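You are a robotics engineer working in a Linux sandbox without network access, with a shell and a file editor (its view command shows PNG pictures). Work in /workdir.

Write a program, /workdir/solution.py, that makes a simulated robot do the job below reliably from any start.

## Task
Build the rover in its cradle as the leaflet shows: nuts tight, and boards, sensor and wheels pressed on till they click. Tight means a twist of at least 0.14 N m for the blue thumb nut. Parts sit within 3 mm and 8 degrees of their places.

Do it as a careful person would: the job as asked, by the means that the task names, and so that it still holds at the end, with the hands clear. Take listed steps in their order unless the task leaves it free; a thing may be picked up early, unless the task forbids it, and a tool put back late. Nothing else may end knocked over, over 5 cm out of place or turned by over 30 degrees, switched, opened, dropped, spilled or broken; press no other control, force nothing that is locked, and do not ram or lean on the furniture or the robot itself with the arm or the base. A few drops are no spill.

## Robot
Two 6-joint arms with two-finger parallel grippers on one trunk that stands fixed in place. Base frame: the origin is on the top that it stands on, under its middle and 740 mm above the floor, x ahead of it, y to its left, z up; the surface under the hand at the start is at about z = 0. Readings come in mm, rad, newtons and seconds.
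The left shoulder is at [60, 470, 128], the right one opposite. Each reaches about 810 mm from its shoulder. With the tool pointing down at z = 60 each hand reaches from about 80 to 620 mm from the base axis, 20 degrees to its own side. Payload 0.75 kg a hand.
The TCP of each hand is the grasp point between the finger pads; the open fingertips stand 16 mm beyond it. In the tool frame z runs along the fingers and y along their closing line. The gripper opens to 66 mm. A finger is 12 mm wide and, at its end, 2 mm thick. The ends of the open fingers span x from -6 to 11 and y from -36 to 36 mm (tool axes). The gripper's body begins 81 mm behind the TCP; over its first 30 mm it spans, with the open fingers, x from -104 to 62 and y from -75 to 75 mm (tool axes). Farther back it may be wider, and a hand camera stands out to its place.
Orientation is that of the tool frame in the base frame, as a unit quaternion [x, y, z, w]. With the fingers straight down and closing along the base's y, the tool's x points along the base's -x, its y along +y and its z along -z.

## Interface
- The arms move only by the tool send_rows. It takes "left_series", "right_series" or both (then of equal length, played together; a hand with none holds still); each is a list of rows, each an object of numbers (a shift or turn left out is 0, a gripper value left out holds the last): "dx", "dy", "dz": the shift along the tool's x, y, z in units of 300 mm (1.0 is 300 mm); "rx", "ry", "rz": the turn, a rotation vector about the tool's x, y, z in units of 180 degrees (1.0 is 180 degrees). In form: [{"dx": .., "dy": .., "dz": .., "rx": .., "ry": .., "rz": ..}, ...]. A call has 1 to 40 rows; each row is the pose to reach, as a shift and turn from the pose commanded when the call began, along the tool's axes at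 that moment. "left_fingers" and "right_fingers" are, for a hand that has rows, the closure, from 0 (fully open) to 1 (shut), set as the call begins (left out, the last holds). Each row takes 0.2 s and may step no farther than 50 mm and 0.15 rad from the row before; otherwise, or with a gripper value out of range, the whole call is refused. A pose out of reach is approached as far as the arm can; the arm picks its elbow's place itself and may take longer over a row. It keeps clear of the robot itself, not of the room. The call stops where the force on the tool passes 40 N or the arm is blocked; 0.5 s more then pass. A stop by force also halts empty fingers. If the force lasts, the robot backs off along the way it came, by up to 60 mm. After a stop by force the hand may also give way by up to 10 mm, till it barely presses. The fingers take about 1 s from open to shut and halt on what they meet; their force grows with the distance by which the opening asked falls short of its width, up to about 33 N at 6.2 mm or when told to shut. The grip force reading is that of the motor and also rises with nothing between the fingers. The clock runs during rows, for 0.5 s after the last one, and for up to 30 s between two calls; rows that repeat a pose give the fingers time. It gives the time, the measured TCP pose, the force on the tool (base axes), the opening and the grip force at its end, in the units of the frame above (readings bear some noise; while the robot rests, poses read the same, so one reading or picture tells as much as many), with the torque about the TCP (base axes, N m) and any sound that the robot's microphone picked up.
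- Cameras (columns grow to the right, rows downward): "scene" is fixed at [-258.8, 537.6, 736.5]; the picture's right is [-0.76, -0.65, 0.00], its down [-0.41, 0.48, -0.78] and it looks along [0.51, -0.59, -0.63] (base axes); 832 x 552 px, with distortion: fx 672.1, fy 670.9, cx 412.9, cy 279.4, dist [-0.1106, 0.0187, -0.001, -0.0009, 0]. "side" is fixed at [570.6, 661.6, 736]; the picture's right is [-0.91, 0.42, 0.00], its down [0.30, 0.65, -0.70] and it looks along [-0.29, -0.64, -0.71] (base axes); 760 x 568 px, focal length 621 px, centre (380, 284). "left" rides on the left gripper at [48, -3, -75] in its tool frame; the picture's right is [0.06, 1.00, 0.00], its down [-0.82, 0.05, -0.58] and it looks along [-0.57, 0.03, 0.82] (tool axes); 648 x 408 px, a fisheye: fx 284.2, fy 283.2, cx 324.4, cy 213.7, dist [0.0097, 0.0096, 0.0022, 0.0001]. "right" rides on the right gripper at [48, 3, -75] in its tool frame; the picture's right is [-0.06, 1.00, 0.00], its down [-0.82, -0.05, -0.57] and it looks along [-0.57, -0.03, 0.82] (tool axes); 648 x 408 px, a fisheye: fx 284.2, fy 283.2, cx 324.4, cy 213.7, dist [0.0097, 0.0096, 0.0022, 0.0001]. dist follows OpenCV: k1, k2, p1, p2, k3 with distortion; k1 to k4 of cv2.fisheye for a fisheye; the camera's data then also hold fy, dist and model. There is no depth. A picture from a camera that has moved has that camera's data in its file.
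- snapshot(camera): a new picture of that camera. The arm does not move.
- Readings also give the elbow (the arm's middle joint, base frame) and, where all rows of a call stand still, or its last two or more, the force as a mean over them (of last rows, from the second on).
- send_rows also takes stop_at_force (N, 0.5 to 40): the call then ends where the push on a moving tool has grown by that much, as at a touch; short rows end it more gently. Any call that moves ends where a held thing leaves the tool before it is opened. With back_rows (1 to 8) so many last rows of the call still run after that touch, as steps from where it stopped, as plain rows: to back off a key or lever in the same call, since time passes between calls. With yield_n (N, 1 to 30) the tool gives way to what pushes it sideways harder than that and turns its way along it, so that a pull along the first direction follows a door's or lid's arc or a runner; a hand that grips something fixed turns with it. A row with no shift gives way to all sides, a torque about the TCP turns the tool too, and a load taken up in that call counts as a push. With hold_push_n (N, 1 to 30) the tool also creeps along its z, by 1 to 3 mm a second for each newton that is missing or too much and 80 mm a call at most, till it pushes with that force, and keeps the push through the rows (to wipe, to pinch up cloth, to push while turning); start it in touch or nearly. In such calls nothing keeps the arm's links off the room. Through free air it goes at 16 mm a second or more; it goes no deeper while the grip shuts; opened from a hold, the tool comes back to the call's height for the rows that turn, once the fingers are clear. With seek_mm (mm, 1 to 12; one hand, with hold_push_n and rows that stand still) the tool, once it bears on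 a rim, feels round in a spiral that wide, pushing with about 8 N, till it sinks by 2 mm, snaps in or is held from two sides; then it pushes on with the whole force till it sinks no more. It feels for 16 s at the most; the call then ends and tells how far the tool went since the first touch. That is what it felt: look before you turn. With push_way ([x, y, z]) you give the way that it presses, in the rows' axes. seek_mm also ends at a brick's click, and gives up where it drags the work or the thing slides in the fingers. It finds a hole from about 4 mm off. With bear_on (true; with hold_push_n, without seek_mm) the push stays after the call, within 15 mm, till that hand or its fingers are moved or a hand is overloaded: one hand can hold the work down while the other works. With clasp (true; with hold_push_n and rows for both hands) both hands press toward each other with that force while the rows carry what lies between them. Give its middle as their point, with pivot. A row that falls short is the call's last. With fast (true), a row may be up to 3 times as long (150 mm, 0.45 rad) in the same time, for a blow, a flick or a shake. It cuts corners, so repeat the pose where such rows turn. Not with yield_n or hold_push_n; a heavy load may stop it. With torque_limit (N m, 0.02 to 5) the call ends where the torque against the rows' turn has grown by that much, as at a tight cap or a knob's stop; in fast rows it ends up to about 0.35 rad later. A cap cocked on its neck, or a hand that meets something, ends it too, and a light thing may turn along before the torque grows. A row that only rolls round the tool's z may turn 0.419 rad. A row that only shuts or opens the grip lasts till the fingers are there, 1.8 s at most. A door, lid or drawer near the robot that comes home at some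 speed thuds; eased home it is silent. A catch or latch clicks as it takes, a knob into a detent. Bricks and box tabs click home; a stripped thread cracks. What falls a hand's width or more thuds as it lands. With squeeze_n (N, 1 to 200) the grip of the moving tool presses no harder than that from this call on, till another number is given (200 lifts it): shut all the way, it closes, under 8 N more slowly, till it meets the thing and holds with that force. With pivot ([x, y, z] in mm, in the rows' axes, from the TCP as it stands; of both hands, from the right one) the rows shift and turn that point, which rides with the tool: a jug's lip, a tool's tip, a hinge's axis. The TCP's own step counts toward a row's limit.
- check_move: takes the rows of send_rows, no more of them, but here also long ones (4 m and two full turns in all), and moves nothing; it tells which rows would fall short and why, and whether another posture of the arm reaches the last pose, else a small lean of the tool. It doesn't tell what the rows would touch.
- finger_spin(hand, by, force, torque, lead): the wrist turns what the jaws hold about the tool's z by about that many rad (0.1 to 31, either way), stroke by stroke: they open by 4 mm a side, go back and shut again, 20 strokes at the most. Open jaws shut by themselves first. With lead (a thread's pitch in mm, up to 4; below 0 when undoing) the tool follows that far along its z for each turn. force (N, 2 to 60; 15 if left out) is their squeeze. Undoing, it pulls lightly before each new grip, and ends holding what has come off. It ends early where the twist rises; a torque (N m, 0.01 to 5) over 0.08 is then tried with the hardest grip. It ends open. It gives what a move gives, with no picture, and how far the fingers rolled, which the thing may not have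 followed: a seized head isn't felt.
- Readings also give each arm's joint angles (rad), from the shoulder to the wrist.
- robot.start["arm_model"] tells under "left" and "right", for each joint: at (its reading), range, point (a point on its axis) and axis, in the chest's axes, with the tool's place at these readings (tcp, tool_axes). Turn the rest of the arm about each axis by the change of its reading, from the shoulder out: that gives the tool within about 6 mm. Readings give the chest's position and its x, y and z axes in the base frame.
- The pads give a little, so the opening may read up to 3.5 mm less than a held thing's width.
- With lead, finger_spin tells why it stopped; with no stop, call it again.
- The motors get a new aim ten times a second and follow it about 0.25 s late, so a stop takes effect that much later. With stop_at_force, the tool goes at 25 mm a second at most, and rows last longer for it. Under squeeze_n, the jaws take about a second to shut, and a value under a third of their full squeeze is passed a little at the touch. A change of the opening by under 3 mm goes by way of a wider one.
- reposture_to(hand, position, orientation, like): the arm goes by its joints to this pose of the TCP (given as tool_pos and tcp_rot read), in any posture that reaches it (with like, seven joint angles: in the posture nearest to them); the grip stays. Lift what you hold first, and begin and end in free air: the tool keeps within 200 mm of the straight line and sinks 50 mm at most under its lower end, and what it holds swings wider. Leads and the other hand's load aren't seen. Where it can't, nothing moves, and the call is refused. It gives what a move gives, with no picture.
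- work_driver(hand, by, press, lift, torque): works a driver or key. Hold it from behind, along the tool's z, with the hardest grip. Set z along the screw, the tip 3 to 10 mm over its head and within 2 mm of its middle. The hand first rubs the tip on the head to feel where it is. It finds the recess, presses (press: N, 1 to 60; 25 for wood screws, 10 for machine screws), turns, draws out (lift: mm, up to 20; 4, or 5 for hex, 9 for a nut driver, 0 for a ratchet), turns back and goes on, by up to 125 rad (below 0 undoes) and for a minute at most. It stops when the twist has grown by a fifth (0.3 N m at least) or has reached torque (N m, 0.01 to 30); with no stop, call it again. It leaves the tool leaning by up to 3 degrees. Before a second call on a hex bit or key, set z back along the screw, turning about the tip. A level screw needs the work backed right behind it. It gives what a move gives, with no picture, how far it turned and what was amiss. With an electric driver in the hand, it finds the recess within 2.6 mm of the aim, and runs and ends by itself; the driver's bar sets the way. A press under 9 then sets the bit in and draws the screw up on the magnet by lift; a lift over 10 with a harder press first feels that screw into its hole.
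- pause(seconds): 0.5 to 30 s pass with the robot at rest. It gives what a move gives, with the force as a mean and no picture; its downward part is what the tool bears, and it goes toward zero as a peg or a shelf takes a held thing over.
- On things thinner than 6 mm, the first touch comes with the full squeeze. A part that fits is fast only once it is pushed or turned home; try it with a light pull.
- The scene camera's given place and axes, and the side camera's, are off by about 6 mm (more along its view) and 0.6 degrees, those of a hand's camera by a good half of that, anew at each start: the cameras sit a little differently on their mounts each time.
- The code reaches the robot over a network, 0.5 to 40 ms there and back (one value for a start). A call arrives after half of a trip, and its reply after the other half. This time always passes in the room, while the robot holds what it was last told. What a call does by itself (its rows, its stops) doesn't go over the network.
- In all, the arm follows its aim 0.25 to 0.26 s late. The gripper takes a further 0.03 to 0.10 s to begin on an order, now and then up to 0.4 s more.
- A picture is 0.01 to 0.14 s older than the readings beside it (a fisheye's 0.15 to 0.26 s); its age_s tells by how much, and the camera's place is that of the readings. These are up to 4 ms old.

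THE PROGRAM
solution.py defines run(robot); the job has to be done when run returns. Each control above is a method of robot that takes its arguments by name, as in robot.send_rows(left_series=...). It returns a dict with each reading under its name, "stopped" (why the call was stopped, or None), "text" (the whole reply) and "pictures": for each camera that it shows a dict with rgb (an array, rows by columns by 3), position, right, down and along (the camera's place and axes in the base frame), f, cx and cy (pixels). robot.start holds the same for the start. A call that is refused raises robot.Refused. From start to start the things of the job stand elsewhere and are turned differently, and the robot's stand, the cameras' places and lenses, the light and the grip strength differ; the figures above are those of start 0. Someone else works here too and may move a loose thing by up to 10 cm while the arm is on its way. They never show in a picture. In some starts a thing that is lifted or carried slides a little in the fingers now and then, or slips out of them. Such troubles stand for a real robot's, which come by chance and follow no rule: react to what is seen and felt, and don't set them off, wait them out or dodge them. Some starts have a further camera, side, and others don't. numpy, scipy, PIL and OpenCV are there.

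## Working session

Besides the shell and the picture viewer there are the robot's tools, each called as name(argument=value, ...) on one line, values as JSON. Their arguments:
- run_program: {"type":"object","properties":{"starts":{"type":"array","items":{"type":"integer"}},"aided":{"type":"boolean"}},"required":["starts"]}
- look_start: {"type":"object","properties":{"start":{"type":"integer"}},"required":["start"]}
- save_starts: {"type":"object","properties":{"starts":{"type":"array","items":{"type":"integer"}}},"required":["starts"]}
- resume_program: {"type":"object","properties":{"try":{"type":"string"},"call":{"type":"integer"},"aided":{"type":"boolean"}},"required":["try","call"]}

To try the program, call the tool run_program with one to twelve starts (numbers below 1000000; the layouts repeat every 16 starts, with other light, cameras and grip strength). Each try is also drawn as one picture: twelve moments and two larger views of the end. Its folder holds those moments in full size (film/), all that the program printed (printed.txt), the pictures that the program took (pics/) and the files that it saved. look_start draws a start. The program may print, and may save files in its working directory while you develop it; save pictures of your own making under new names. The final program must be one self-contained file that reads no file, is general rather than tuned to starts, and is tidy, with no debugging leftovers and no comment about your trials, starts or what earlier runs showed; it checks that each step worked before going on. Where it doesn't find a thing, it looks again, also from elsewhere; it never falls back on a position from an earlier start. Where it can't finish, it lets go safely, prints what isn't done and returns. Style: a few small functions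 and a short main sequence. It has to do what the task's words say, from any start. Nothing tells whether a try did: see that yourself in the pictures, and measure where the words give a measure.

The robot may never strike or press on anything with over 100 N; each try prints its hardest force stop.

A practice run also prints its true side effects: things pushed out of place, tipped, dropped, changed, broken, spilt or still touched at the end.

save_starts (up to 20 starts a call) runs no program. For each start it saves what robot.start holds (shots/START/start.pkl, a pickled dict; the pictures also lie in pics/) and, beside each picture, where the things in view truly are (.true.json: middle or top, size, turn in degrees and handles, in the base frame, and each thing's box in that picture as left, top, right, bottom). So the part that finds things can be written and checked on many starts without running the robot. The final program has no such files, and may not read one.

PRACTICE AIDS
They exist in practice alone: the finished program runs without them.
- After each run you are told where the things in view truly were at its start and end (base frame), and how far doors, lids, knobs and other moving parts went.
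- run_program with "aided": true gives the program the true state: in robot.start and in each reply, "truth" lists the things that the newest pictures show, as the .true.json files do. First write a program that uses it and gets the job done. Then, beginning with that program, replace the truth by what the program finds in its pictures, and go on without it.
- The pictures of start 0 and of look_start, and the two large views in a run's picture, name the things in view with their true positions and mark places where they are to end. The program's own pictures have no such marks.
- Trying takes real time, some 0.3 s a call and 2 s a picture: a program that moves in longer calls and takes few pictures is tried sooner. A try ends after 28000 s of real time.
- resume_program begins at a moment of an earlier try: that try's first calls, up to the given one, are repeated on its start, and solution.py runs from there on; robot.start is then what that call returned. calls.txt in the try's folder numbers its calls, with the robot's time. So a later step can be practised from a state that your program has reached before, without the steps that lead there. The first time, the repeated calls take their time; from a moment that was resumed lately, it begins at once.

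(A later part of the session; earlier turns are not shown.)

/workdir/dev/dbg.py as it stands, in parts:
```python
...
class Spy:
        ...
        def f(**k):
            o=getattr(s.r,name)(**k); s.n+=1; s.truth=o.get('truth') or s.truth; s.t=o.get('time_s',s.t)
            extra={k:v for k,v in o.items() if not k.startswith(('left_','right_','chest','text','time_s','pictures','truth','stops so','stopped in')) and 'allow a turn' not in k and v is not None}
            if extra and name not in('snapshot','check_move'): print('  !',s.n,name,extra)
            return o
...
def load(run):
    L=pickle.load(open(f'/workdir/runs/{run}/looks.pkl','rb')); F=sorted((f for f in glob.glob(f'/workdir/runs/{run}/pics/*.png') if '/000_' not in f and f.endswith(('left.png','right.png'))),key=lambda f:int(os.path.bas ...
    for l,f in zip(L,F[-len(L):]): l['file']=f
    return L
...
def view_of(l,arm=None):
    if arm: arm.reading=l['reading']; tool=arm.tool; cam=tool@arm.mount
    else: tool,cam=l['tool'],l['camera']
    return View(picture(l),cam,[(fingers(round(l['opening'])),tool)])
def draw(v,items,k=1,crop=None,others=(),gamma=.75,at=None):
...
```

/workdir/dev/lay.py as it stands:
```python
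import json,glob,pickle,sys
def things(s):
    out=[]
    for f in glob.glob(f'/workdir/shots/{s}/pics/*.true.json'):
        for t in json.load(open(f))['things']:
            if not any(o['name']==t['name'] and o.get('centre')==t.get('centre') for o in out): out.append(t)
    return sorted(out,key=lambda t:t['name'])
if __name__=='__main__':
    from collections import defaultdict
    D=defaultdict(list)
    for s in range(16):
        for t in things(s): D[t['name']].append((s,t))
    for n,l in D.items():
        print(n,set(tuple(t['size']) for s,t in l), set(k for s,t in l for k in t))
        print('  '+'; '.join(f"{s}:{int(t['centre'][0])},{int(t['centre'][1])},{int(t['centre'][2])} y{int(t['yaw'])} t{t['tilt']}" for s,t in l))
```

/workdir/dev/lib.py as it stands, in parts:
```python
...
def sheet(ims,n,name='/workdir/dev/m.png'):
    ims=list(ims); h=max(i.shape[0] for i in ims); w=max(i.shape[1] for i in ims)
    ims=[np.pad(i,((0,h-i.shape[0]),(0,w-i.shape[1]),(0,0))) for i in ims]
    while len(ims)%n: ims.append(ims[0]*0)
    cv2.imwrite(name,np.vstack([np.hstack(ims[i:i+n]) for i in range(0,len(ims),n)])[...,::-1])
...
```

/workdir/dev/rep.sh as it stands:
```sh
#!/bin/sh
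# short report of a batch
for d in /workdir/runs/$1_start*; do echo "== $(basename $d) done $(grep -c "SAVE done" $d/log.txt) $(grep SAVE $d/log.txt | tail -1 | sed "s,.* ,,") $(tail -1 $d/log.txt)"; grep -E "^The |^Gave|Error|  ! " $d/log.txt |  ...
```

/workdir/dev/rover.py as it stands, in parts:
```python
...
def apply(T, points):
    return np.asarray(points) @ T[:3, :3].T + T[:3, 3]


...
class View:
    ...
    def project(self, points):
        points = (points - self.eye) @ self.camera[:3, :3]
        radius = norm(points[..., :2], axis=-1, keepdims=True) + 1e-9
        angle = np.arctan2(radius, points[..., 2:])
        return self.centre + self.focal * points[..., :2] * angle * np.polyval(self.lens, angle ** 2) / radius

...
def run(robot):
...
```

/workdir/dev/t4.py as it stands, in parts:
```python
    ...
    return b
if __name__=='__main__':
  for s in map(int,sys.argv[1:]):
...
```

run_program(starts=[34,52,55,56,57,58,59,61,63,64,65,67], aided=true)

```text
start 34: the program ran to its end; ended at 1625 s after 957 calls; force stops 0; side effects: none; picture: runs/057_start34/film.png
truly, at the start (base frame, mm): gear motor middle [227.0, 213.0, 11.0], turned 166.0 degrees; spacer sleeve middle [190.0, -80.0, 11.0], turned 69.0 degrees; gear motor middle [97.0, -38.0, 11.0], turned 24.0 degrees; spacer sleeve middle [57.0, 114.0, 11.0], turned 89.0 degrees; battery pack middle [232.0, 344.0, 9.0], turned 87.0 degrees; rover deck middle [427.0, 375.0, 15.0], turned -12.0 degrees; rover wheel middle [340.0, 235.0, 27.0], turned 0.0 degrees; blue thumb nut middle [124.0, -257.0, 7.0], turned 73.0 degrees; rover wheel middle [340.0, -155.0, 27.0], turned 0.0 degrees; blue thumb nut middle [416.0, -154.0, 7.0], turned 26.0 degrees; rover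 controller board middle [180.0, -169.0, 5.0], turned 160.0 degrees; motor shield middle [373.0, -301.0, 10.0], turned 95.0 degrees; distance sensor middle [400.0, -63.0, 14.0], turned -59.0 degrees; rover chassis middle [288.0, 40.0, 45.0], turned -90.0 degrees; rover leaflet middle [606.0, 46.0, 133.0], turned -89.0 degrees
truly, at the end (base frame, mm): gear motor middle [327.0, 89.0, 45.0], turned 91.0 degrees; spacer sleeve middle [242.0, 41.0, 45.0], turned -108.0 degrees; gear motor middle [326.0, -10.0, 45.0], turned 88.0 degrees; spacer sleeve middle [357.0, 39.0, 45.0], turned 77.0 degrees; battery pack middle [299.0, 40.0, 43.0], turned 90.0 degrees; rover deck middle [299.0, 39.0, 63.0], turned -91.0 degrees; rover wheel middle [348.0, 108.0, 45.0], turned 3.0 degrees; blue thumb nut middle [358.0, 40.0, 68.0], turned 9.0 degrees; rover wheel middle [347.0, -29.0, 45.0], turned 1.0 degrees; blue thumb nut middle [242.0, 40.0, 68.0], turned 172.0 degrees; rover controller board middle [300.0, 39.0, 71.0], turned -90.0 degrees; motor shield middle [299.0, 39.0, 80.0], turned -90.0 degrees; distance sensor middle [216.0, 40.0, 48.0], turned -90.0 degrees; rover chassis middle [288.0, 40.0, 45.0], turned -90.0 degrees

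start 52: the program ran to its end; ended at 2578 s after 1453 calls; force stops 0; side effects: none; picture: runs/057_start52/film.png
truly, at the start (base frame, mm): gear motor middle [170.0, 30.0, 11.0], turned -163.0 degrees; spacer sleeve middle [191.0, -75.0, 11.0], turned 169.0 degrees; gear motor middle [232.0, -190.0, 11.0], turned 28.0 degrees; spacer sleeve middle [326.0, 154.0, 11.0], turned 31.0 degrees; battery pack middle [453.0, 69.0, 9.0], turned 26.0 degrees; rover deck middle [466.0, 271.0, 17.0], turned -136.0 degrees; rover wheel middle [390.0, 135.0, 27.0], turned 0.0 degrees; blue thumb nut middle [106.0, -15.0, 7.0], turned -172.0 degrees; rover wheel middle [390.0, -255.0, 27.0], turned 0.0 degrees; blue thumb nut middle [171.0, -24.0, 7.0], turned -83.0 degrees; rover controller board middle [68.0, -92.0, 5.0], turned 78.0 degrees; motor shield middle [324.0, -431.0, 10.0], turned -11.0 degrees; distance sensor middle [401.0, -185.0, 14.0], turned -144.0 degrees; rover chassis middle [339.0, -60.0, 45.0], turned -90.0 degrees; rover leaflet middle [615.0, -140.0, 133.0], turned -91.0 degrees
truly, at the end (base frame, mm): gear motor middle [377.0, -11.0, 45.0], turned 180.0 degrees; spacer sleeve middle [292.0, -61.0, 45.0], turned 138.0 degrees; gear motor middle [377.0, -110.0, 45.0], turned 8.0 degrees; spacer sleeve middle [407.0, -60.0, 45.0], turned -12.0 degrees; battery pack middle [350.0, -61.0, 43.0], turned 90.0 degrees; rover deck middle [349.0, -61.0, 63.0], turned -90.0 degrees; rover wheel middle [390.0, 135.0, 27.0], turned 0.0 degrees; blue thumb nut middle [408.0, -61.0, 68.0], turned 100.0 degrees; rover wheel middle [390.0, -255.0, 27.0], turned 0.0 degrees; blue thumb nut middle [292.0, -60.0, 68.0], turned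 -103.0 degrees; rover controller board middle [-4.0, -35.0, 5.0], turned 88.0 degrees; motor shield middle [324.0, -431.0, 10.0], turned -11.0 degrees; distance sensor middle [266.0, -60.0, 48.0], turned -91.0 degrees; rover chassis middle [338.0, -60.0, 45.0], turned -90.0 degrees; rover leaflet middle [615.0, -140.0, 133.0], turned -91.0 degrees
truly, parts that move: door lever turns from 0 (shut) to 40 (open) degrees: -0 at the start, -0 to -0 on the way, -0 at the end

start 55: the program ran to its end; ended at 1763 s after 1058 calls; force stops 0; side effects: none; picture: runs/057_start55/film.png
truly, at the start (base frame, mm): gear motor middle [155.0, 204.0, 11.0], turned 145.0 degrees; spacer sleeve middle [448.0, -151.0, 11.0], turned -23.0 degrees; gear motor middle [171.0, -225.0, 11.0], turned 26.0 degrees; spacer sleeve middle [267.0, 116.0, 11.0], turned -162.0 degrees; battery pack middle [184.0, -132.0, 9.0], turned 158.0 degrees; rover deck middle [330.0, 371.0, 13.0], turned -36.0 degrees; rover wheel middle [340.0, 185.0, 27.0], turned 0.0 degrees; blue thumb nut middle [165.0, 64.0, 7.0], turned -28.0 degrees; rover wheel middle [340.0, -205.0, 27.0], turned 0.0 degrees; blue thumb nut middle [273.0, -147.0, 7.0], turned -144.0 degrees; rover controller board middle [-11.0, -283.0, 5.0], turned 25.0 degrees; motor shield middle [348.0, -345.0, 10.0], turned -42.0 degrees; distance sensor middle [436.0, 29.0, 14.0], turned 148.0 degrees; rover chassis middle [289.0, -10.0, 45.0], turned -90.0 degrees; rover leaflet middle [585.0, -53.0, 133.0], turned -93.0 degrees
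truly, at the end (base frame, mm): gear motor middle [329.0, 39.0, 45.0], turned 90.0 degrees; spacer sleeve middle [242.0, -9.0, 45.0], turned 171.0 degrees; gear motor middle [326.0, -60.0, 45.0], turned 88.0 degrees; spacer sleeve middle [358.0, -12.0, 45.0], turned -161.0 degrees; battery pack middle [300.0, -10.0, 43.0], turned 89.0 degrees; rover deck middle [300.0, -11.0, 63.0], turned -91.0 degrees; rover wheel middle [350.0, 57.0, 45.0], turned 1.0 degrees; blue thumb nut middle [358.0, -11.0, 68.0], turned 115.0 degrees; rover wheel middle [347.0, -79.0, 45.0], turned 0.0 degrees; blue thumb nut middle [242.0, -10.0, 68.0], turned -163.0 degrees; rover controller board middle [301.0, -11.0, 71.0], turned -91.0 degrees; motor shield middle [300.0, -11.0, 80.0], turned 89.0 degrees; distance sensor middle [216.0, -9.0, 48.0], turned -91.0 degrees; rover chassis middle [288.0, -10.0, 45.0], turned -91.0 degrees

start 56: the program ran to its end; ended at 1766 s after 1066 calls; force stops 0; side effects: none; picture: runs/057_start56/film.png
truly, at the start (base frame, mm): gear motor middle [167.0, 69.0, 11.0], turned -154.0 degrees; spacer sleeve middle [296.0, 99.0, 11.0], turned -51.0 degrees; gear motor middle [198.0, -262.0, 11.0], turned 28.0 degrees; spacer sleeve middle [485.0, 156.0, 11.0], turned 125.0 degrees; battery pack middle [118.0, 150.0, 9.0], turned 87.0 degrees; rover deck middle [353.0, 237.0, 20.0], turned -174.0 degrees; rover wheel middle [390.0, 135.0, 27.0], turned 0.0 degrees; blue thumb nut middle [171.0, -71.0, 7.0], turned -143.0 degrees; rover wheel middle [390.0, -255.0, 27.0], turned 0.0 degrees; blue thumb nut middle [319.0, -268.0, 7.0], turned -96.0 degrees; rover controller board middle [284.0, -449.0, 5.0], turned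 6.0 degrees; motor shield middle [415.0, -412.0, 10.0], turned -62.0 degrees; distance sensor middle [252.0, -346.0, 14.0], turned 1.0 degrees; rover chassis middle [339.0, -60.0, 45.0], turned -90.0 degrees; rover leaflet middle [619.0, -109.0, 133.0], turned -93.0 degrees
truly, at the end (base frame, mm): gear motor middle [377.0, -11.0, 45.0], turned 90.0 degrees; spacer sleeve middle [408.0, -61.0, 45.0], turned -44.0 degrees; gear motor middle [377.0, -110.0, 45.0], turned 89.0 degrees; spacer sleeve middle [292.0, -61.0, 45.0], turned -175.0 degrees; battery pack middle [350.0, -60.0, 43.0], turned -90.0 degrees; rover deck middle [351.0, -61.0, 63.0], turned -90.0 degrees; rover wheel middle [399.0, 8.0, 45.0], turned 2.0 degrees; blue thumb nut middle [408.0, -60.0, 68.0], turned -117.0 degrees; rover wheel middle [398.0, -128.0, 45.0], turned 1.0 degrees; blue thumb nut middle [292.0, -60.0, 68.0], turned -73.0 degrees; rover controller board middle [351.0, -61.0, 71.0], turned -90.0 degrees; motor shield middle [351.0, -61.0, 80.0], turned -90.0 degrees; distance sensor middle [266.0, -60.0, 48.0], turned -91.0 degrees; rover chassis middle [338.0, -60.0, 45.0], turned -90.0 degrees

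start 57: the program ran to its end; ended at 1703 s after 1019 calls; force stops 0; side effects: none; picture: runs/057_start57/film.png
truly, at the start (base frame, mm): gear motor middle [199.0, 142.0, 11.0], turned 146.0 degrees; spacer sleeve middle [501.0, -16.0, 11.0], turned 154.0 degrees; gear motor middle [258.0, -139.0, 11.0], turned 34.0 degrees; spacer sleeve middle [296.0, 317.0, 11.0], turned 36.0 degrees; battery pack middle [97.0, -24.0, 9.0], turned -7.0 degrees; rover deck middle [469.0, 296.0, 16.0], turned -19.0 degrees; rover wheel middle [390.0, 185.0, 27.0], turned 0.0 degrees; blue thumb nut middle [285.0, -222.0, 7.0], turned 109.0 degrees; rover wheel middle [390.0, -205.0, 27.0], turned 0.0 degrees; blue thumb nut middle [345.0, 126.0, 7.0], turned -65.0 degrees; rover controller board middle [304.0, -418.0, 5.0], turned 142.0 degrees; motor shield middle [351.0, -289.0, 10.0], turned -22.0 degrees; distance sensor middle [503.0, -210.0, 14.0], turned 129.0 degrees; rover chassis middle [339.0, -10.0, 45.0], turned -90.0 degrees; rover leaflet middle [641.0, -13.0, 133.0], turned -90.0 degrees
truly, at the end (base frame, mm): gear motor middle [376.0, 39.0, 45.0], turned 91.0 degrees; spacer sleeve middle [292.0, -10.0, 45.0], turned 114.0 degrees; gear motor middle [377.0, -59.0, 45.0], turned 89.0 degrees; battery pack middle [349.0, -10.0, 43.0], turned -90.0 degrees; rover deck middle [350.0, -11.0, 63.0], turned -90.0 degrees; rover wheel middle [398.0, 58.0, 45.0], turned 3.0 degrees; blue thumb nut middle [292.0, -10.0, 68.0], turned 34.0 degrees; rover wheel middle [398.0, -78.0, 45.0], turned 1.0 degrees; blue thumb nut middle [408.0, -10.0, 68.0], turned -157.0 degrees; rover controller board middle [351.0, -11.0, 71.0], turned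 -90.0 degrees; motor shield middle [350.0, -11.0, 80.0], turned -91.0 degrees; distance sensor middle [266.0, -11.0, 48.0], turned -91.0 degrees

start 58: the program ran to its end; ended at 2055 s after 1264 calls; force stops 0; side effects: none; picture: runs/057_start58/film.png
truly, at the start (base frame, mm): gear motor middle [154.0, 191.0, 11.0], turned -172.0 degrees; spacer sleeve middle [324.0, -43.0, 11.0], turned 175.0 degrees; gear motor middle [29.0, -201.0, 11.0], turned -10.0 degrees; spacer sleeve middle [39.0, 239.0, 11.0], turned 104.0 degrees; battery pack middle [-12.0, 108.0, 9.0], turned 17.0 degrees; rover deck middle [270.0, 341.0, 15.0], turned -27.0 degrees; rover wheel middle [240.0, 185.0, 27.0], turned 0.0 degrees; blue thumb nut middle [328.0, 141.0, 7.0], turned -57.0 degrees; rover wheel middle [240.0, -205.0, 27.0], turned 0.0 degrees; blue thumb nut middle [201.0, 136.0, 7.0], turned 162.0 degrees; rover controller board middle [16.0, -321.0, 5.0], turned -23.0 degrees; motor shield middle [145.0, -289.0, 10.0], turned -81.0 degrees; distance sensor middle [312.0, -332.0, 14.0], turned -127.0 degrees; rover chassis middle [189.0, -10.0, 45.0], turned -90.0 degrees; rover leaflet middle [478.0, 35.0, 133.0], turned -86.0 degrees
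truly, at the end (base frame, mm): gear motor middle [226.0, 39.0, 45.0], turned 92.0 degrees; spacer sleeve middle [142.0, -10.0, 45.0], turned 161.0 degrees; gear motor middle [227.0, -60.0, 45.0], turned 88.0 degrees; spacer sleeve middle [258.0, -10.0, 45.0], turned 73.0 degrees; battery pack middle [200.0, -10.0, 43.0], turned 90.0 degrees; rover deck middle [200.0, -11.0, 63.0], turned -90.0 degrees; rover wheel middle [248.0, 58.0, 45.0], turned 3.0 degrees; blue thumb nut middle [142.0, -10.0, 68.0], turned 150.0 degrees; rover wheel middle [248.0, -78.0, 45.0], turned 1.0 degrees; blue thumb nut middle [258.0, -10.0, 68.0], turned 123.0 degrees; rover controller board middle [201.0, -11.0, 71.0], turned -90.0 degrees; motor shield middle [200.0, -11.0, 80.0], turned -90.0 degrees; distance sensor middle [116.0, -10.0, 48.0], turned -90.0 degrees; rover leaflet middle [478.0, 35.0, 133.0], turned -86.0 degrees

start 59: the program ran to its end; ended at 1680 s after 975 calls; force stops 0; side effects: none; picture: runs/057_start59/film.png
truly, at the start (base frame, mm): gear motor middle [77.0, 247.0, 11.0], turned 166.0 degrees; spacer sleeve middle [20.0, 170.0, 11.0], turned 71.0 degrees; gear motor middle [49.0, -83.0, 11.0], turned -6.0 degrees; spacer sleeve middle [348.0, 171.0, 11.0], turned 27.0 degrees; battery pack middle [31.0, 310.0, 9.0], turned 79.0 degrees; rover deck middle [222.0, 399.0, 15.0], turned 150.0 degrees; rover wheel middle [240.0, 235.0, 27.0], turned 0.0 degrees; blue thumb nut middle [259.0, 137.0, 7.0], turned 112.0 degrees; rover wheel middle [240.0, -155.0, 27.0], turned 0.0 degrees; blue thumb nut middle [269.0, -204.0, 7.0], turned 11.0 degrees; rover controller board middle [-53.0, -254.0, 5.0], turned 28.0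 degrees; motor shield middle [283.0, -335.0, 10.0], turned 32.0 degrees; distance sensor middle [297.0, -78.0, 14.0], turned -129.0 degrees; rover leaflet middle [495.0, -11.0, 133.0], turned -91.0 degrees; rover chassis middle [188.0, 40.0, 45.0], turned -90.0 degrees
truly, at the end (base frame, mm): gear motor middle [226.0, 90.0, 45.0], turned 91.0 degrees; spacer sleeve middle [258.0, 40.0, 45.0], turned 134.0 degrees; gear motor middle [227.0, -9.0, 45.0], turned 89.0 degrees; spacer sleeve middle [141.0, 40.0, 45.0], turned 91.0 degrees; battery pack middle [199.0, 40.0, 43.0], turned 90.0 degrees; rover deck middle [200.0, 40.0, 63.0], turned -90.0 degrees; rover wheel middle [248.0, 109.0, 45.0], turned 2.0 degrees; blue thumb nut middle [258.0, 41.0, 68.0], turned -59.0 degrees; rover wheel middle [248.0, -28.0, 45.0], turned 1.0 degrees; blue thumb nut middle [142.0, 40.0, 68.0], turned -101.0 degrees; rover controller board middle [201.0, 40.0, 71.0], turned -90.0 degrees; motor shield middle [200.0, 40.0, 80.0], turned -90.0 degrees; distance sensor middle [116.0, 40.0, 48.0], turned -90.0 degrees; rover chassis middle [188.0, 40.0, 45.0], turned -90.0 degrees

start 61: the program ran to its end; ended at 1685 s after 1002 calls; force stops 0; side effects: none; picture: runs/057_start61/film.png
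truly, at the start (base frame, mm): gear motor middle [137.0, 112.0, 11.0], turned -153.0 degrees; spacer sleeve middle [154.0, 49.0, 11.0], turned -27.0 degrees; gear motor middle [186.0, -186.0, 11.0], turned -19.0 degrees; spacer sleeve middle [200.0, -65.0, 11.0], turned -80.0 degrees; battery pack middle [418.0, 107.0, 9.0], turned -116.0 degrees; rover deck middle [475.0, 341.0, 15.0], turned -13.0 degrees; rover wheel middle [390.0, 185.0, 27.0], turned 0.0 degrees; blue thumb nut middle [310.0, -212.0, 7.0], turned 39.0 degrees; rover wheel middle [390.0, -205.0, 27.0], turned 0.0 degrees; blue thumb nut middle [260.0, 98.0, 7.0], turned 89.0 degrees; rover controller board middle [269.0, -338.0, 5.0], turned -77.0 degrees; motor shield middle [63.0, -245.0, 10.0], turned -76.0 degrees; distance sensor middle [443.0, -282.0, 14.0], turned 159.0 degrees; rover chassis middle [339.0, -10.0, 45.0], turned -90.0 degrees; rover leaflet middle [627.0, -71.0, 133.0], turned -95.0 degrees
truly, at the end (base frame, mm): gear motor middle [377.0, 40.0, 45.0], turned 91.0 degrees; spacer sleeve middle [408.0, -10.0, 45.0], turned -77.0 degrees; gear motor middle [377.0, -59.0, 45.0], turned 89.0 degrees; spacer sleeve middle [292.0, -9.0, 45.0], turned 45.0 degrees; battery pack middle [350.0, -10.0, 43.0], turned 90.0 degrees; rover deck middle [350.0, -10.0, 63.0], turned -90.0 degrees; rover wheel middle [398.0, 59.0, 45.0], turned 3.0 degrees; blue thumb nut middle [408.0, -10.0, 68.0], turned 86.0 degrees; rover wheel middle [398.0, -77.0, 45.0], turned 2.0 degrees; blue thumb nut middle [292.0, -10.0, 68.0], turned -95.0 degrees; rover controller board middle [351.0, -10.0, 71.0], turned -90.0 degrees; motor shield middle [350.0, -10.0, 80.0], turned -90.0 degrees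; distance sensor middle [266.0, -10.0, 48.0], turned -91.0 degrees

start 63: the program ran to its end; ended at 1767 s after 1063 calls; force stops 0; side effects: none; picture: runs/057_start63/film.png
truly, at the start (base frame, mm): gear motor middle [106.0, 37.0, 11.0], turned -154.0 degrees; spacer sleeve middle [243.0, 72.0, 11.0], turned 37.0 degrees; gear motor middle [156.0, -156.0, 11.0], turned 9.0 degrees; spacer sleeve middle [342.0, 46.0, 11.0], turned -82.0 degrees; battery pack middle [453.0, -17.0, 9.0], turned 153.0 degrees; rover deck middle [246.0, 236.0, 14.0], turned 104.0 degrees; rover wheel middle [340.0, 135.0, 27.0], turned 0.0 degrees; blue thumb nut middle [155.0, -348.0, 7.0], turned 139.0 degrees; rover wheel middle [340.0, -255.0, 27.0], turned 0.0 degrees; blue thumb nut middle [499.0, -343.0, 7.0], turned 169.0 degrees; rover controller board middle [243.0, -277.0, 5.0], turned -139.0 degrees; motor shield middle [309.0, -461.0, 10.0], turned 179.0 degrees; distance sensor middle [413.0, -297.0, 14.0], turned 121.0 degrees; rover chassis middle [289.0, -60.0, 45.0], turned -90.0 degrees; rover leaflet middle [615.0, 34.0, 133.0], turned -91.0 degrees
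truly, at the end (base frame, mm): gear motor middle [326.0, -10.0, 45.0], turned 92.0 degrees; spacer sleeve middle [242.0, -60.0, 45.0], turned 99.0 degrees; gear motor middle [327.0, -109.0, 45.0], turned 89.0 degrees; spacer sleeve middle [357.0, -60.0, 45.0], turned -139.0 degrees; battery pack middle [300.0, -60.0, 43.0], turned 90.0 degrees; rover deck middle [299.0, -60.0, 63.0], turned -90.0 degrees; rover wheel middle [347.0, 9.0, 45.0], turned 3.0 degrees; blue thumb nut middle [358.0, -60.0, 68.0], turned -107.0 degrees; rover wheel middle [348.0, -128.0, 45.0], turned 1.0 degrees; blue thumb nut middle [242.0, -60.0, 68.0], turned 101.0 degrees; rover controller board middle [300.0, -60.0, 71.0], turned -90.0 degrees; motor shield middle [299.0, -60.0, 80.0], turned -90.0 degrees; distance sensor middle [216.0, -60.0, 48.0], turned -90.0 degrees; rover chassis middle [288.0, -60.0, 45.0], turned -90.0 degrees

start 64: the program ran to its end; ended at 1614 s after 951 calls; force stops 0; side effects: none; picture: runs/057_start64/film.png
truly, at the start (base frame, mm): gear motor middle [257.0, 181.0, 11.0], turned 155.0 degrees; spacer sleeve middle [252.0, 122.0, 11.0], turned -116.0 degrees; gear motor middle [246.0, -209.0, 11.0], turned -27.0 degrees; spacer sleeve middle [195.0, 13.0, 11.0], turned 32.0 degrees; battery pack middle [138.0, 156.0, 9.0], turned 18.0 degrees; rover deck middle [489.0, 297.0, 12.0], turned -171.0 degrees; rover wheel middle [390.0, 135.0, 27.0], turned 0.0 degrees; blue thumb nut middle [430.0, -403.0, 7.0], turned -14.0 degrees; rover wheel middle [390.0, -255.0, 27.0], turned 0.0 degrees; blue thumb nut middle [512.0, -75.0, 7.0], turned -144.0 degrees; rover controller board middle [472.0, -174.0, 5.0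], turned -146.0 degrees; motor shield middle [493.0, -333.0, 10.0], turned 145.0 degrees; distance sensor middle [418.0, 40.0, 14.0], turned -140.0 degrees; rover chassis middle [339.0, -60.0, 45.0], turned -90.0 degrees; rover leaflet middle [649.0, -95.0, 133.0], turned -90.0 degrees
truly, at the end (base frame, mm): gear motor middle [376.0, -10.0, 45.0], turned 92.0 degrees; spacer sleeve middle [407.0, -60.0, 45.0], turned -145.0 degrees; gear motor middle [377.0, -109.0, 45.0], turned 89.0 degrees; spacer sleeve middle [292.0, -60.0, 45.0], turned -131.0 degrees; battery pack middle [350.0, -59.0, 43.0], turned -89.0 degrees; rover deck middle [350.0, -60.0, 63.0], turned -90.0 degrees; rover wheel middle [397.0, 9.0, 45.0], turned 3.0 degrees; blue thumb nut middle [292.0, -60.0, 68.0], turned 23.0 degrees; rover wheel middle [399.0, -127.0, 45.0], turned 2.0 degrees; blue thumb nut middle [408.0, -59.0, 68.0], turned -139.0 degrees; rover controller board middle [351.0, -60.0, 71.0], turned -90.0 degrees; motor shield middle [350.0, -60.0, 80.0], turned -90.0 degrees; distance sensor middle [266.0, -60.0, 48.0], turned -90.0 degrees; rover chassis middle [338.0, -60.0, 45.0], turned -89.0 degrees

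start 65: the program ran to its end; ended at 1700 s after 986 calls; force stops 0; side effects: none; picture: runs/057_start65/film.png
truly, at the start (base frame, mm): gear motor middle [172.0, 85.0, 11.0], turned -145.0 degrees; spacer sleeve middle [196.0, -79.0, 11.0], turned -45.0 degrees; gear motor middle [157.0, -192.0, 11.0], turned 9.0 degrees; spacer sleeve middle [483.0, 79.0, 11.0], turned -44.0 degrees; battery pack middle [91.0, 8.0, 9.0], turned 155.0 degrees; rover deck middle [382.0, 359.0, 10.0], turned -126.0 degrees; rover wheel middle [390.0, 185.0, 27.0], turned 0.0 degrees; blue thumb nut middle [580.0, -146.0, 7.0], turned -177.0 degrees; rover wheel middle [390.0, -205.0, 27.0], turned 0.0 degrees; blue thumb nut middle [416.0, 90.0, 7.0], turned -123.0 degrees; rover controller board middle [183.0, -296.0, 5.0], turned 17.0 degrees; motor shield middle [400.0, -116.0, 10.0], turned -163.0 degrees; distance sensor middle [459.0, 166.0, 14.0], turned 106.0 degrees; rover chassis middle [339.0, -10.0, 45.0], turned -90.0 degrees; rover leaflet middle [656.0, 113.0, 133.0], turned -90.0 degrees
truly, at the end (base frame, mm): gear motor middle [377.0, 39.0, 45.0], turned 91.0 degrees; spacer sleeve middle [292.0, -9.0, 45.0], turned 176.0 degrees; gear motor middle [376.0, -60.0, 45.0], turned 88.0 degrees; spacer sleeve middle [408.0, -10.0, 45.0], turned -57.0 degrees; battery pack middle [349.0, -11.0, 43.0], turned -90.0 degrees; rover deck middle [349.0, -11.0, 63.0], turned -90.0 degrees; rover wheel middle [398.0, 58.0, 45.0], turned 3.0 degrees; blue thumb nut middle [408.0, -10.0, 68.0], turned 155.0 degrees; rover wheel middle [398.0, -79.0, 45.0], turned 1.0 degrees; blue thumb nut middle [292.0, -10.0, 68.0], turned -175.0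 degrees; rover controller board middle [350.0, -11.0, 71.0], turned -90.0 degrees; motor shield middle [349.0, -11.0, 80.0], turned -90.0 degrees; distance sensor middle [266.0, -10.0, 48.0], turned -91.0 degrees; rover chassis middle [338.0, -10.0, 45.0], turned -90.0 degrees

start 67: the program ran to its end; ended at 1701 s after 1010 calls; force stops 0; side effects: none; picture: runs/057_start67/film.png
truly, at the start (base frame, mm): gear motor middle [235.0, 207.0, 11.0], turned -150.0 degrees; spacer sleeve middle [113.0, -226.0, 11.0], turned -28.0 degrees; gear motor middle [87.0, -98.0, 11.0], turned 32.0 degrees; spacer sleeve middle [302.0, -129.0, 11.0], turned -116.0 degrees; battery pack middle [397.0, 116.0, 9.0], turned -107.0 degrees; rover deck middle [400.0, 319.0, 19.0], turned -81.0 degrees; rover wheel middle [340.0, 185.0, 27.0], turned 0.0 degrees; blue thumb nut middle [26.0, -352.0, 7.0], turned 151.0 degrees; rover wheel middle [340.0, -205.0, 27.0], turned 0.0 degrees; blue thumb nut middle [184.0, -248.0, 7.0], turned -61.0 degrees; rover controller board middle [180.0, -145.0, 5.0], turned -158.0 degrees; motor shield middle [280.0, -371.0, 10.0], turned -132.0 degrees; distance sensor middle [379.0, -301.0, 14.0], turned 35.0 degrees; rover chassis middle [289.0, -10.0, 45.0], turned -90.0 degrees; rover leaflet middle [602.0, 6.0, 133.0], turned -91.0 degrees
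truly, at the end (base frame, mm): gear motor middle [327.0, 39.0, 45.0], turned 92.0 degrees; spacer sleeve middle [358.0, -11.0, 45.0], turned 19.0 degrees; gear motor middle [326.0, -60.0, 45.0], turned 88.0 degrees; spacer sleeve middle [241.0, -10.0, 45.0], turned 10.0 degrees; battery pack middle [300.0, -10.0, 43.0], turned -90.0 degrees; rover deck middle [300.0, -10.0, 63.0], turned -91.0 degrees; rover wheel middle [348.0, 58.0, 45.0], turned 2.0 degrees; blue thumb nut middle [358.0, -10.0, 68.0], turned -144.0 degrees; rover wheel middle [348.0, -78.0, 45.0], turned 1.0 degrees; blue thumb nut middle [242.0, -10.0, 68.0], turned -129.0 degrees; rover controller board middle [300.0, -10.0, 71.0], turned -91.0 degrees; motor shield middle [300.0, -10.0, 80.0], turned -90.0 degrees; distance sensor middle [216.0, -10.0, 48.0], turned -91.0 degrees
```

```bash
cd /workdir; dev/rep.sh 057 170 12
```

```text
== 057_start34 done 13 t=1616 real 1937 cpu 108
      1 The rear nut: it is not where it was.
      1 The rover is built.
== 057_start52 done 9 t=1397 real 2494 cpu 131
      1 The controller: it is not where it was.
      6 The controller: it is nowhere to be seen.
      1 Gave up: the controller could not be mounted. Not done: controller, shield, right wheel, left wheel.
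== 057_start55 done 13 t=1753 real 2122 cpu 116
      1 The rover is built.
== 057_start56 done 13 t=1756 real 2112 cpu 115
      1   ! 258 send_rows {'stopped': 'stopped in row 4 (left hand): the held thing left the tool; the commanded pose is now the measured one'}
      1 The deck: the left arm was stopped.
      1 The sensor: it is not where it was.
      1 The rover is built.
== 057_start57 done 13 t=1694 real 2053 cpu 110
      1 The rover is built.
== 057_start58 done 13 t=2046 real 2461 cpu 131
      1   ! 260 send_rows {'stopped': 'stopped in row 14 (left hand): the held thing left the tool; the commanded pose is now the measured one'}
      1 The deck: the left arm was stopped.
      1 The sensor: it is not where it was.
      1 The sensor: it has moved in the fingers.
      1   ! 1088 send_rows {'heard': 'pop'}
      1 The shield: it is not where it was.
      1   ! 1172 send_rows {'stopped': 'stopped in row 11 (right hand): the held thing left the tool; the commanded pose is now the measured one'}
      1 The shield: the right arm was stopped.
      1 The rover is built.
== 057_start59 done 13 t=1671 real 1947 cpu 118
      1 The right motor: it is not where it was.
      1 The rover is built.
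== 057_start61 done 13 t=1676 real 1963 cpu 112
      1 The front sleeve: it is not where it was.
      1 The rover is built.
== 057_start63 done 13 t=1758 real 2168 cpu 110
      1   ! 942 send_rows {'heard': 'pop'}
      1 The rover is built.
== 057_start64 done 13 t=1605 real 1876 cpu 106
      1 The rover is built.
== 057_start65 done 13 t=1691 real 2022 cpu 115
      1 The rover is built.
== 057_start67 done 13 t=1692 real 2025 cpu 109
      1   ! 885 send_rows {'heard': 'pop'}
      1 The rover is built.
```

View /workdir/runs/057_start52/film.png

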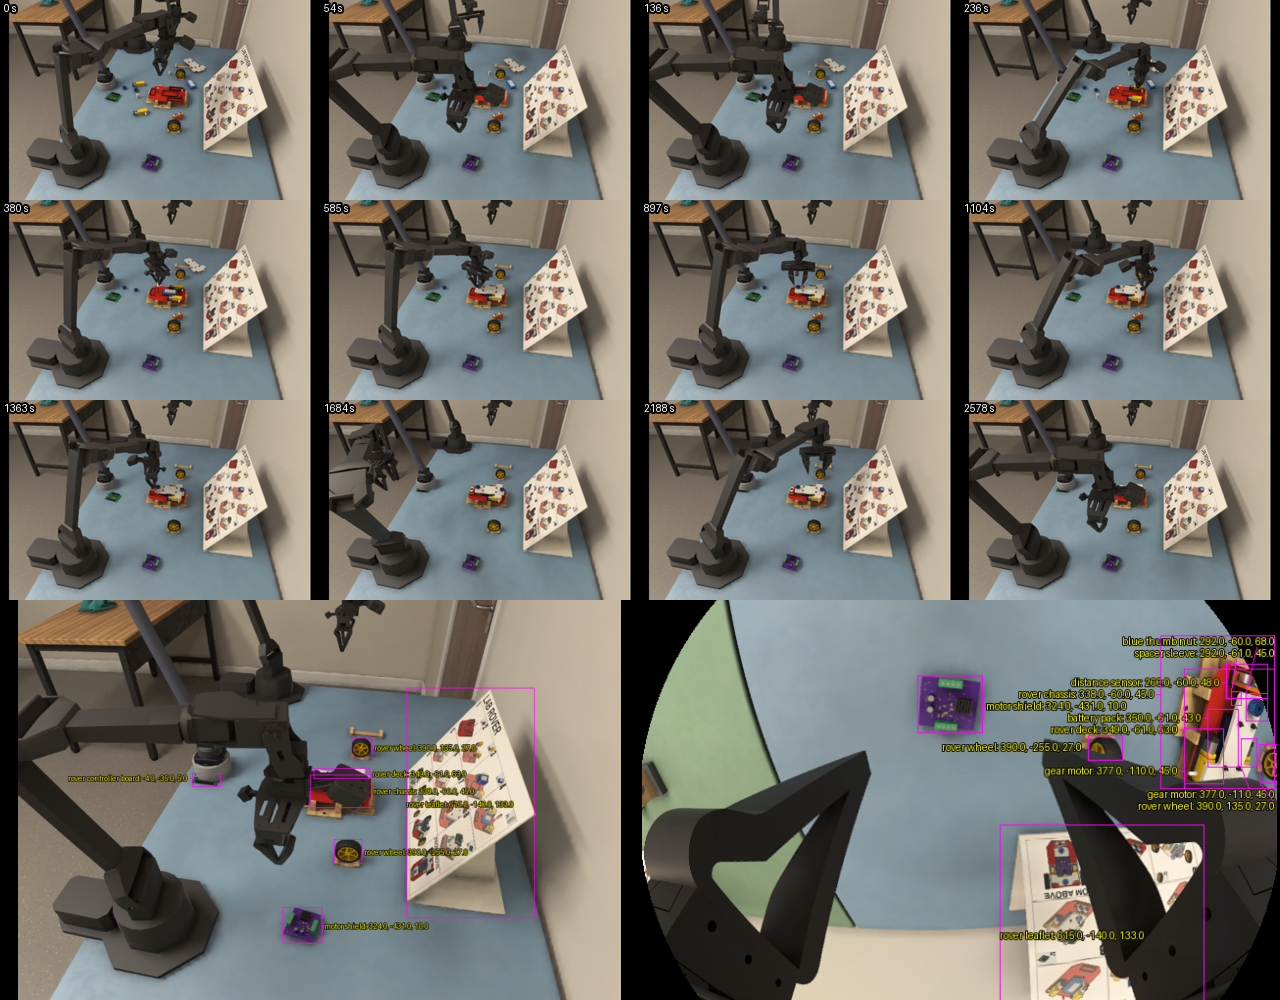

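```bash
cd /workdir; echo ---55; grep -n "shield" runs/057_start55/log.txt; awk '/ shield /{f=1} f{print; if(++n>22) exit}' runs/057_start55/log.txt | cut -c1-200; echo ---58;  awk '/ sensor /{f=1} f{print; if(++n>95) exit}' runs/057_start58/log.txt | cut -c1-260
```

```text
---55
247:966/214 shield right 5.87 10.02 0 [355.1 -345.4 -1.0] [0.0 -0.0 180.0]
966/214 shield right 5.87 10.02 0 [355.1 -345.4 -1.0] [0.0 -0.0 180.0]
970/216 pick [-0.8 -1.1 -0.6 0.0 0.1 -0.2] [-0.7 -0.0 -0.3 0.1 -0.0 -0.1]
972/217 pick [-0.4 -0.4 -0.8 0.2 -0.0 0.1] [-0.9 -0.2 -0.6 0.1 0.0 -0.1]
974/217 closed [0.1 0.4 -0.1 0.1 -0.2 -0.3] 53.30 21.70
975/217 SAVE t=1612
977/218 miss [-0.3 2.5 24.9 -0.3 0.1 0.2] 0.68 0.72 [-0.6 0.3 0.0 -0.5 -0.3 0.0]
979/219 miss [1.6 1.2 14.0 0.1 -0.2 0.0] 0.66 0.74 [-0.6 0.3 0.0 -0.5 -0.2 0.2]
981/220 miss [0.8 1.0 9.1 0.1 0.0 0.0] 0.61 0.72 [-0.6 0.3 0.0 -0.4 -0.3 0.1]
983/221 miss [0.1 -0.4 8.2 -0.1 0.0 -0.1] 0.66 0.74 [-0.6 0.3 0.1 -0.4 -0.2 0.1]
984/221 dipped
985/222 miss [-0.3 -2.1 5.4 -0.6 0.0 -0.1] 0.65 0.74 [-0.5 0.3 0.0 -0.3 -0.1 0.1]
987/223 miss [0.4 0.4 10.3 0.0 0.0 0.1] 0.67 0.74 [-0.6 0.3 0.0 -0.4 -0.2 0.1]
988/223 dipped
989/224 miss [0.1 -0.9 3.5 -0.7 0.2 0.0] 0.64 0.71 [-0.6 0.3 0.0 -0.3 -0.2 0.1]
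  ! 998 send_rows {'heard': 'snap'}
1000/225 SAVE done t=1659
1003/225 right wheel right 6.12 9.52 0 [346.2 -197.7 24.3] [-0.0 -90.0 -0.0]
1008/227 pick [0.7 2.2 -0.2 -0.1 0.5 -0.0] [-1.0 -0.5 -0.4 -0.1 0.0 0.0]
1010/228 pick [-0.6 0.7 -0.2 -0.2 0.0 -0.0] [-1.3 -0.2 -0.4 -0.1 0.1 0.1]
1012/228 closed [0.3 0.2 0.2 0.2 -0.3 0.0] 54.40 21.10
1013/228 SAVE t=1684
1015/229 miss [-2.9 -1.9 23.7 0.6 0.1 -0.2] 0.94 0.47 [0.5 0.2 -0.4 0.3 0.0 -0.0]
1017/230 miss [-1.4 0.1 13.5 0.4 -0.3 -0.2] 0.97 0.51 [0.5 0.2 -0.4 0.3 0.1 -0.0]
---58
1014/215 sensor right 5.43 9.37 0 [314.7 -337.7 0.1] [0.0 -0.0 0.0]
The sensor: it is not where it was.
   truth [('ar motor', 228, 39, 45, 90), ('r sleeve', 142, -9, 45, 0), ('ar motor', 227, -60, 45, 90), ('r sleeve', 258, -11, 45, 0), ('ery pack', 200, -11, 43, 0), ('ver deck', 201, -11, 63, 0), ('er wheel', 240, 185, 27, 90), ('humb nut', 142, -10, 68, 0), (
1016/216 SETBACK
1024/218 around 0.53 [314.7 -337.7 0.1] [314.9 -336.2 -0.9] [314.8 -335.8 -1.0 0.0 0.3 -38.0]
1027/218 sensor right 5.38 9.37 0 [314.8 -335.8 -1.0] [0.0 -0.0 0.0]
1031/220 pick [-1.4 0.4 -0.3 0.1 0.1 0.1] [-0.6 0.3 -0.4 0.1 0.1 -0.0]
1033/221 pick [-0.7 -0.1 -0.3 -0.0 -0.0 -0.0] [-1.0 0.5 -0.6 0.1 0.1 0.0]
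1035/221 closed [-0.1 0.1 0.6 0.1 -0.0 0.0] 44.40 21.80
1036/221 SAVE t=1667
1038/222 miss [-1.0 3.0 24.2 0.2 1.9 0.3] 0.11 0.74 [-1.3 -0.0 -0.5 -0.1 1.0 0.3]
1040/223 miss [-0.7 2.6 23.7 0.2 1.5 0.4] 0.12 0.74 [-1.6 -0.0 -0.2 -0.1 0.7 0.2]
The sensor: it has moved in the fingers.
   truth [('ar motor', 228, 39, 45, 90), ('r sleeve', 142, -9, 45, 0), ('ar motor', 227, -60, 45, 90), ('r sleeve', 258, -11, 45, 0), ('ery pack', 200, -11, 43, 0), ('ver deck', 201, -11, 63, 0), ('er wheel', 240, 185, 27, 90), ('humb nut', 142, -10, 68, 0), (
1041/223 SETBACK
1053/225 around 0.77 [320.9 -337.4 3.3] [318.7 -336.3 -1.1] [318.7 -336.4 -1.0 -0.0 0.3 -37.8]
1056/225 sensor right 8.53 15.87 0 [318.7 -336.4 -1.0] [31.3 -0.0 177.3]
1060/227 pick [2.0 -0.4 -1.7 0.2 -0.1 -0.3] [-1.2 0.5 -0.7 -0.0 0.2 -0.0]
1062/228 pick [1.3 -0.5 0.9 0.0 0.1 -0.0] [-1.7 0.5 -0.1 -0.0 0.3 -0.1]
1064/229 pick [-1.1 0.5 0.7 -0.1 0.1 0.0] [-1.0 0.5 0.1 0.0 0.3 -0.1]
1066/229 closed [-1.1 1.5 0.8 -0.1 0.0 -0.1] 44.40 21.20
1067/229 SAVE t=1722
1069/230 miss [-2.8 3.8 23.4 0.5 0.8 1.0] 0.66 0.65 [-0.6 0.1 -0.5 0.2 -0.6 0.1]
1071/231 miss [-0.0 0.4 10.6 -0.3 0.1 0.4] 0.65 0.74 [-0.6 0.1 -0.5 0.1 -0.8 -0.0]
1072/231 dipped
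1073/232 miss [-0.0 -0.3 3.7 -1.0 0.0 0.6] 0.63 0.68 [-0.6 0.1 -0.5 0.1 -0.6 -0.0]
1075/232 shaken
1076/233 miss [0.4 1.7 3.3 -0.5 -0.2 0.6] 0.60 0.74 [-0.6 0.0 -0.6 0.3 -0.5 -0.0]
1078/234 miss [0.6 2.8 6.5 0.3 0.1 -0.0] 0.64 0.75 [-0.7 0.0 -0.7 0.3 -0.7 -0.1]
1080/235 miss [0.7 -0.7 6.3 -0.3 -0.1 0.0] 0.61 0.71 [-0.7 0.0 -0.7 0.3 -0.7 -0.1]
1082/236 miss [0.1 1.8 8.9 0.4 -0.1 -0.1] 0.64 0.75 [-0.7 0.0 -0.6 0.3 -0.7 -0.1]
1084/237 miss [0.9 -0.1 8.1 0.0 -0.2 0.1] 0.62 0.72 [-0.6 0.0 -0.7 0.3 -0.7 -0.1]
1085/237 dipped
1086/238 miss [0.3 -0.5 3.3 -0.2 -0.1 0.5] 0.59 0.69 [-0.6 0.0 -0.7 0.3 -0.5 -0.1]
  ! 1087 send_rows {'heard': 'snap'}
  ! 1088 send_rows {'heard': 'pop'}
1088/238 shaken
1089/239 miss [-1.8 0.0 -1.4 -0.4 0.3 -0.1] 0.61 0.64 [-0.8 -0.0 -0.6 0.4 -1.1 -0.0]
1096/241 pick [-2.2 0.2 -0.4 -0.3 -0.3 0.1] [-1.0 -0.2 0.2 -0.0 0.2 0.1]
1098/242 pick [0.2 -0.9 0.4 0.2 -0.0 0.1] [-0.8 0.2 0.2 0.0 0.1 0.1]
  ! 1100 send_rows {'heard': 'snap'}
1100/242 closed [0.2 -1.1 1.3 0.0 0.2 0.2] 44.40 21.90
1114/242 SAVE done t=1803
1117/242 controller right 18.40 8.79 0 [17.2 -321.0 -1.4] [0.0 10.0 0.0]
1121/244 pick [-1.3 1.3 -0.3 -0.4 -0.1 -0.2] [0.4 -1.0 -0.3 -0.2 -0.1 -0.1]
1123/245 pick [-1.5 0.1 -1.1 -0.1 -0.2 0.5] [0.1 -1.7 -0.7 -0.2 -0.1 0.2]
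1125/246 pick [0.5 0.7 0.6 -0.2 -0.2 0.0] [0.5 -1.6 -0.5 -0.3 -0.1 0.2]
1127/246 closed [-0.2 -0.1 0.1 0.2 0.1 0.2] 52.90 22.00
1128/246 SAVE t=1827
1130/247 miss [-0.7 2.5 21.3 0.5 2.4 -0.3] 0.82 0.74 [-0.1 0.2 2.1 -0.1 2.4 0.2]
1132/248 miss [2.5 0.8 10.2 -0.2 -0.2 -0.0] 0.74 0.71 [-0.1 0.2 2.0 0.1 2.4 0.2]
1134/249 miss [-0.7 -0.1 6.8 -0.1 -0.1 0.4] 0.65 0.69 [-0.1 0.2 2.0 0.1 2.4 0.2]
1136/250 miss [1.5 0.5 7.6 0.2 0.1 -0.1] 0.71 0.72 [-0.1 0.2 2.0 0.0 2.5 0.2]
1138/251 miss [0.2 0.5 8.2 0.2 0.1 -0.2] 0.71 0.74 [-0.1 0.2 2.0 0.0 2.5 0.2]
1139/251 dipped
1140/252 miss [0.3 -0.9 1.4 -1.0 0.2 -0.0] 0.66 0.69 [-0.1 0.2 2.0 0.2 2.3 0.2]
  ! 1142 send_rows {'heard': 'snap'}
1144/252 SAVE done t=1856
1147/252 shield right 10.37 12.64 0 [148.9 -291.0 -1.1] [15.7 -0.0 179.3]
The shield: it is not where it was.
   truth [('ar motor', 227, 40, 45, 90), ('r sleeve', 142, -10, 45, 0), ('ar motor', 228, -59, 45, 90), ('r sleeve', 258, -9, 45, 0), ('ery pack', 200, -10, 43, 0), ('ver deck', 201, -10, 63, 0), ('er wheel', 240, 185, 27, 90), ('humb nut', 142, -10, 68, 0), (
1151/254 SETBACK
1157/256 around 0.00 [148.9 -291.2 0.4] [148.9 -291.2 0.4] [163.7 -362.6 0.3 -0.1 0.0 10.2]
1161/256 shield right 11.67 15.84 0 [163.7 -362.6 0.3] [0.0 20.0 0.0]
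1165/258 pick [-1.4 0.1 -1.1 -0.1 -0.0 -0.2] [-0.7 -0.2 -0.2 0.0 0.1 -0.1]
1167/259 pick [-1.2 0.7 -0.2 -0.3 -0.0 -0.3] [-1.5 -0.8 -0.2 -0.2 0.2 -0.2]
1169/260 pick [-0.1 -0.0 -0.8 0.1 -0.1 0.4] [-1.4 -0.7 -0.4 -0.1 0.3 0.0]
1171/260 closed [0.9 0.6 0.2 0.0 -0.2 -0.1] 53.40 22.20
  ! 1172 send_rows {'stopped': 'stopped in row 11 (right hand): the held thing left the tool; the commanded pose is now the measured one'}
The shield: the right arm was stopped.
   truth [('ar motor', 227, 40, 45, 90), ('r sleeve', 142, -10, 45, 0), ('ar motor', 228, -59, 45, 90), ('r sleeve', 258, -9, 45, 0), ('ery pack', 200, -10, 43, 0), ('ver deck', 201, -10, 63, 0), ('er wheel', 240, 185, 27, 90), ('humb nut', 142, -10, 68, 0), (
1172/260 SETBACK
1178/262 around 0.98 [175.0 -362.0 47.3] [174.2 -358.3 1.2] [174.2 -358.3 1.2 0.1 -0.3 3.4]
1182/262 shield right 11.22 15.84 0 [174.2 -358.3 1.2] [0.0 20.0 0.0]
1186/264 pick [-1.6 0.4 -0.5 -0.3 0.1 -0.2] [-0.6 -0.2 0.2 -0.1 0.1 -0.0]
1188/265 pick [-0.6 1.6 -1.1 -0.1 -0.4 -0.3] [-1.0 -1.1 -0.3 -0.1 0.2 -0.1]
1190/266 pick [-0.3 -0.2 0.8 -0.2 0.1 -0.1] [-1.0 -1.0 0.1 -0.2 0.2 -0.1]
1192/266 closed [1.2 0.6 0.5 0.2 -0.1 0.1] 53.40 21.50
1193/266 SAVE t=1930
1195/267 miss [-0.2 0.8 20.9 0.3 -1.1 0.6] 0.98 0.72 [-1.8 0.2 4.4 -0.0 -0.9 -0.1]
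1197/268 miss [0.5 -0.5 12.6 -0.1 -0.2 0.2] 0.94 0.76 [-1.7 0.2 4.3 -0.1 -0.9 -0.1]
1199/269 miss [0.0 -1.2 8.8 -0.3 0.0 -0.1] 0.97 0.72 [-1.7 0.2 4.3 -0.1 -1.0 -0.1]
1201/270 miss [0.3 0.2 9.7 -0.0 -0.2 0.2] 0.96 0.69 [-1.8 0.2 4.3 -0.1 -1.0 -0.1]
1202/270 dipped
1203/271 miss [-0.3 -0.7 2.3 -0.7 0.1 0.3] 0.94 0.70 [-1.7 0.2 4.2 -0.2 -1.1 -0.1]
  ! 1208 send_rows {'heard': 'snap'}
1210/272 SAVE done t=1962
1213/272 right wheel right 6.32 9.61 0 [247.0 -196.2 26.4] [-0.0 -90.0 -0.0]
1217/274 pick [-0.5 0.3 -0.7 -0.1 0.7 0.2] [-0.1 0.2 -0.6 -0.2 0.1 0.1]
1219/274 closed [0.2 0.6 0.2 0.7 -0.1 -0.2] 54.30 22.30
1220/274 SAVE t=1980
1222/275 miss [-2.1 -0.7 21.6 -0.2 0.5 0.4] 0.96 0.59 [0.3 0.2 -0.2 -0.2 -0.1 0.1]
1224/276 miss [-1.6 0.8 13.9 0.9 -0.2 -0.1] 0.96 0.42 [0.3 0.2 -0.1 -0.2 -0.0 0.1]
1226/277 miss [0.4 0.0 10.8 -0.4 -0.3 -0.0] 0.96 0.41 [0.3 0.2 -0.1 -0.2 -0.0 0.1]
1227/277 dipped
1228/278 miss [-0.9 0.8 3.2 0.3 1.9 0.1] 0.94 0.45 [0.3 0.2 -0.1 -0.1 -0.1 0.0]
```

```bash
cd /workdir; awk '/ controller /{f=1} f{print; if(++n>14) exit}' runs/057_start52/log.txt | cut -c1-200
```

```text
876/168 controller right 14.86 8.75 0 [65.1 -91.7 0.4] [-15.7 0.0 179.3]
The controller: it is not where it was.
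   truth [('ar motor', 377, -11, 45, 90), ('r sleeve', 292, -61, 45, 0), ('ar motor', 377, -110, 45, 90), ('r sleeve', 407, -60, 45, 0), ('ery pack', 350, -61, 43, 0), ('ver deck', 349, -61, 63, 0), (
880/170 SETBACK
888/172 around 0.00 [65.3 -91.6 0.1] [65.3 -91.6 0.1] False
918/186 around 0.36 [346.3 -58.3 70.0] [343.6 -52.0 48.7] False
948/200 around 0.20 [346.3 -58.3 70.0] [340.2 -51.7 57.5] False
978/214 around 0.34 [346.3 -58.3 70.0] [346.2 -51.5 47.7] False
The controller: it is nowhere to be seen.
   truth [('ar motor', 377, -11, 45, 90), ('r sleeve', 292, -61, 45, 0), ('ar motor', 377, -110, 45, 90), ('r sleeve', 407, -60, 45, 0), ('ery pack', 350, -61, 43, 0), ('ver deck', 349, -61, 63, 0), (
978/214 SETBACK
1012/228 around 0.19 [346.3 -58.3 70.0] [341.8 -52.9 51.3] False
1042/242 around 0.32 [346.3 -58.3 70.0] [346.3 -52.8 51.8] False
1072/256 around 0.31 [346.3 -58.3 70.0] [347.1 -53.1 51.2] False
The controller: it is nowhere to be seen.
```

```bash
cd /workdir/dev; cat > t7.py <<'E'
from dbg import *
ims=[]
def one(run,i,k=2,crop=(200,150),lines=True,at=None):
    L=load(run); v=view_of(L[i]); last={id(s):(s,T) for s,T,_ in sorted(L[i].get('fits',[]),key=lambda f:f[2])}
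    it=list(last.values())
    c=v.project(apply(it[0][1],it[0][0].points.mean(0))) if at is None else np.array(at)
    im=np.ascontiguousarray(draw(v,it if lines else [],k,crop,at=c)); cv2.putText(im,f'{run[-2:]}:{i}',(3,14),0,.5,(255,255,0)); ims.append(im)
if __name__=='__main__':
    one('057_start55',215); one('057_start55',218); one('057_start58',216); one('057_start58',220); one('057_start58',222); one('057_start58',222,lines=False)
    one('057_start52',171,lines=False,crop=(400,300),k=1); one('057_start52',172,lines=False,crop=(400,300),k=1);one('057_start58',230)
    sheet(ims,3)
E
python3 t7.py
```

```text
(no output)
```

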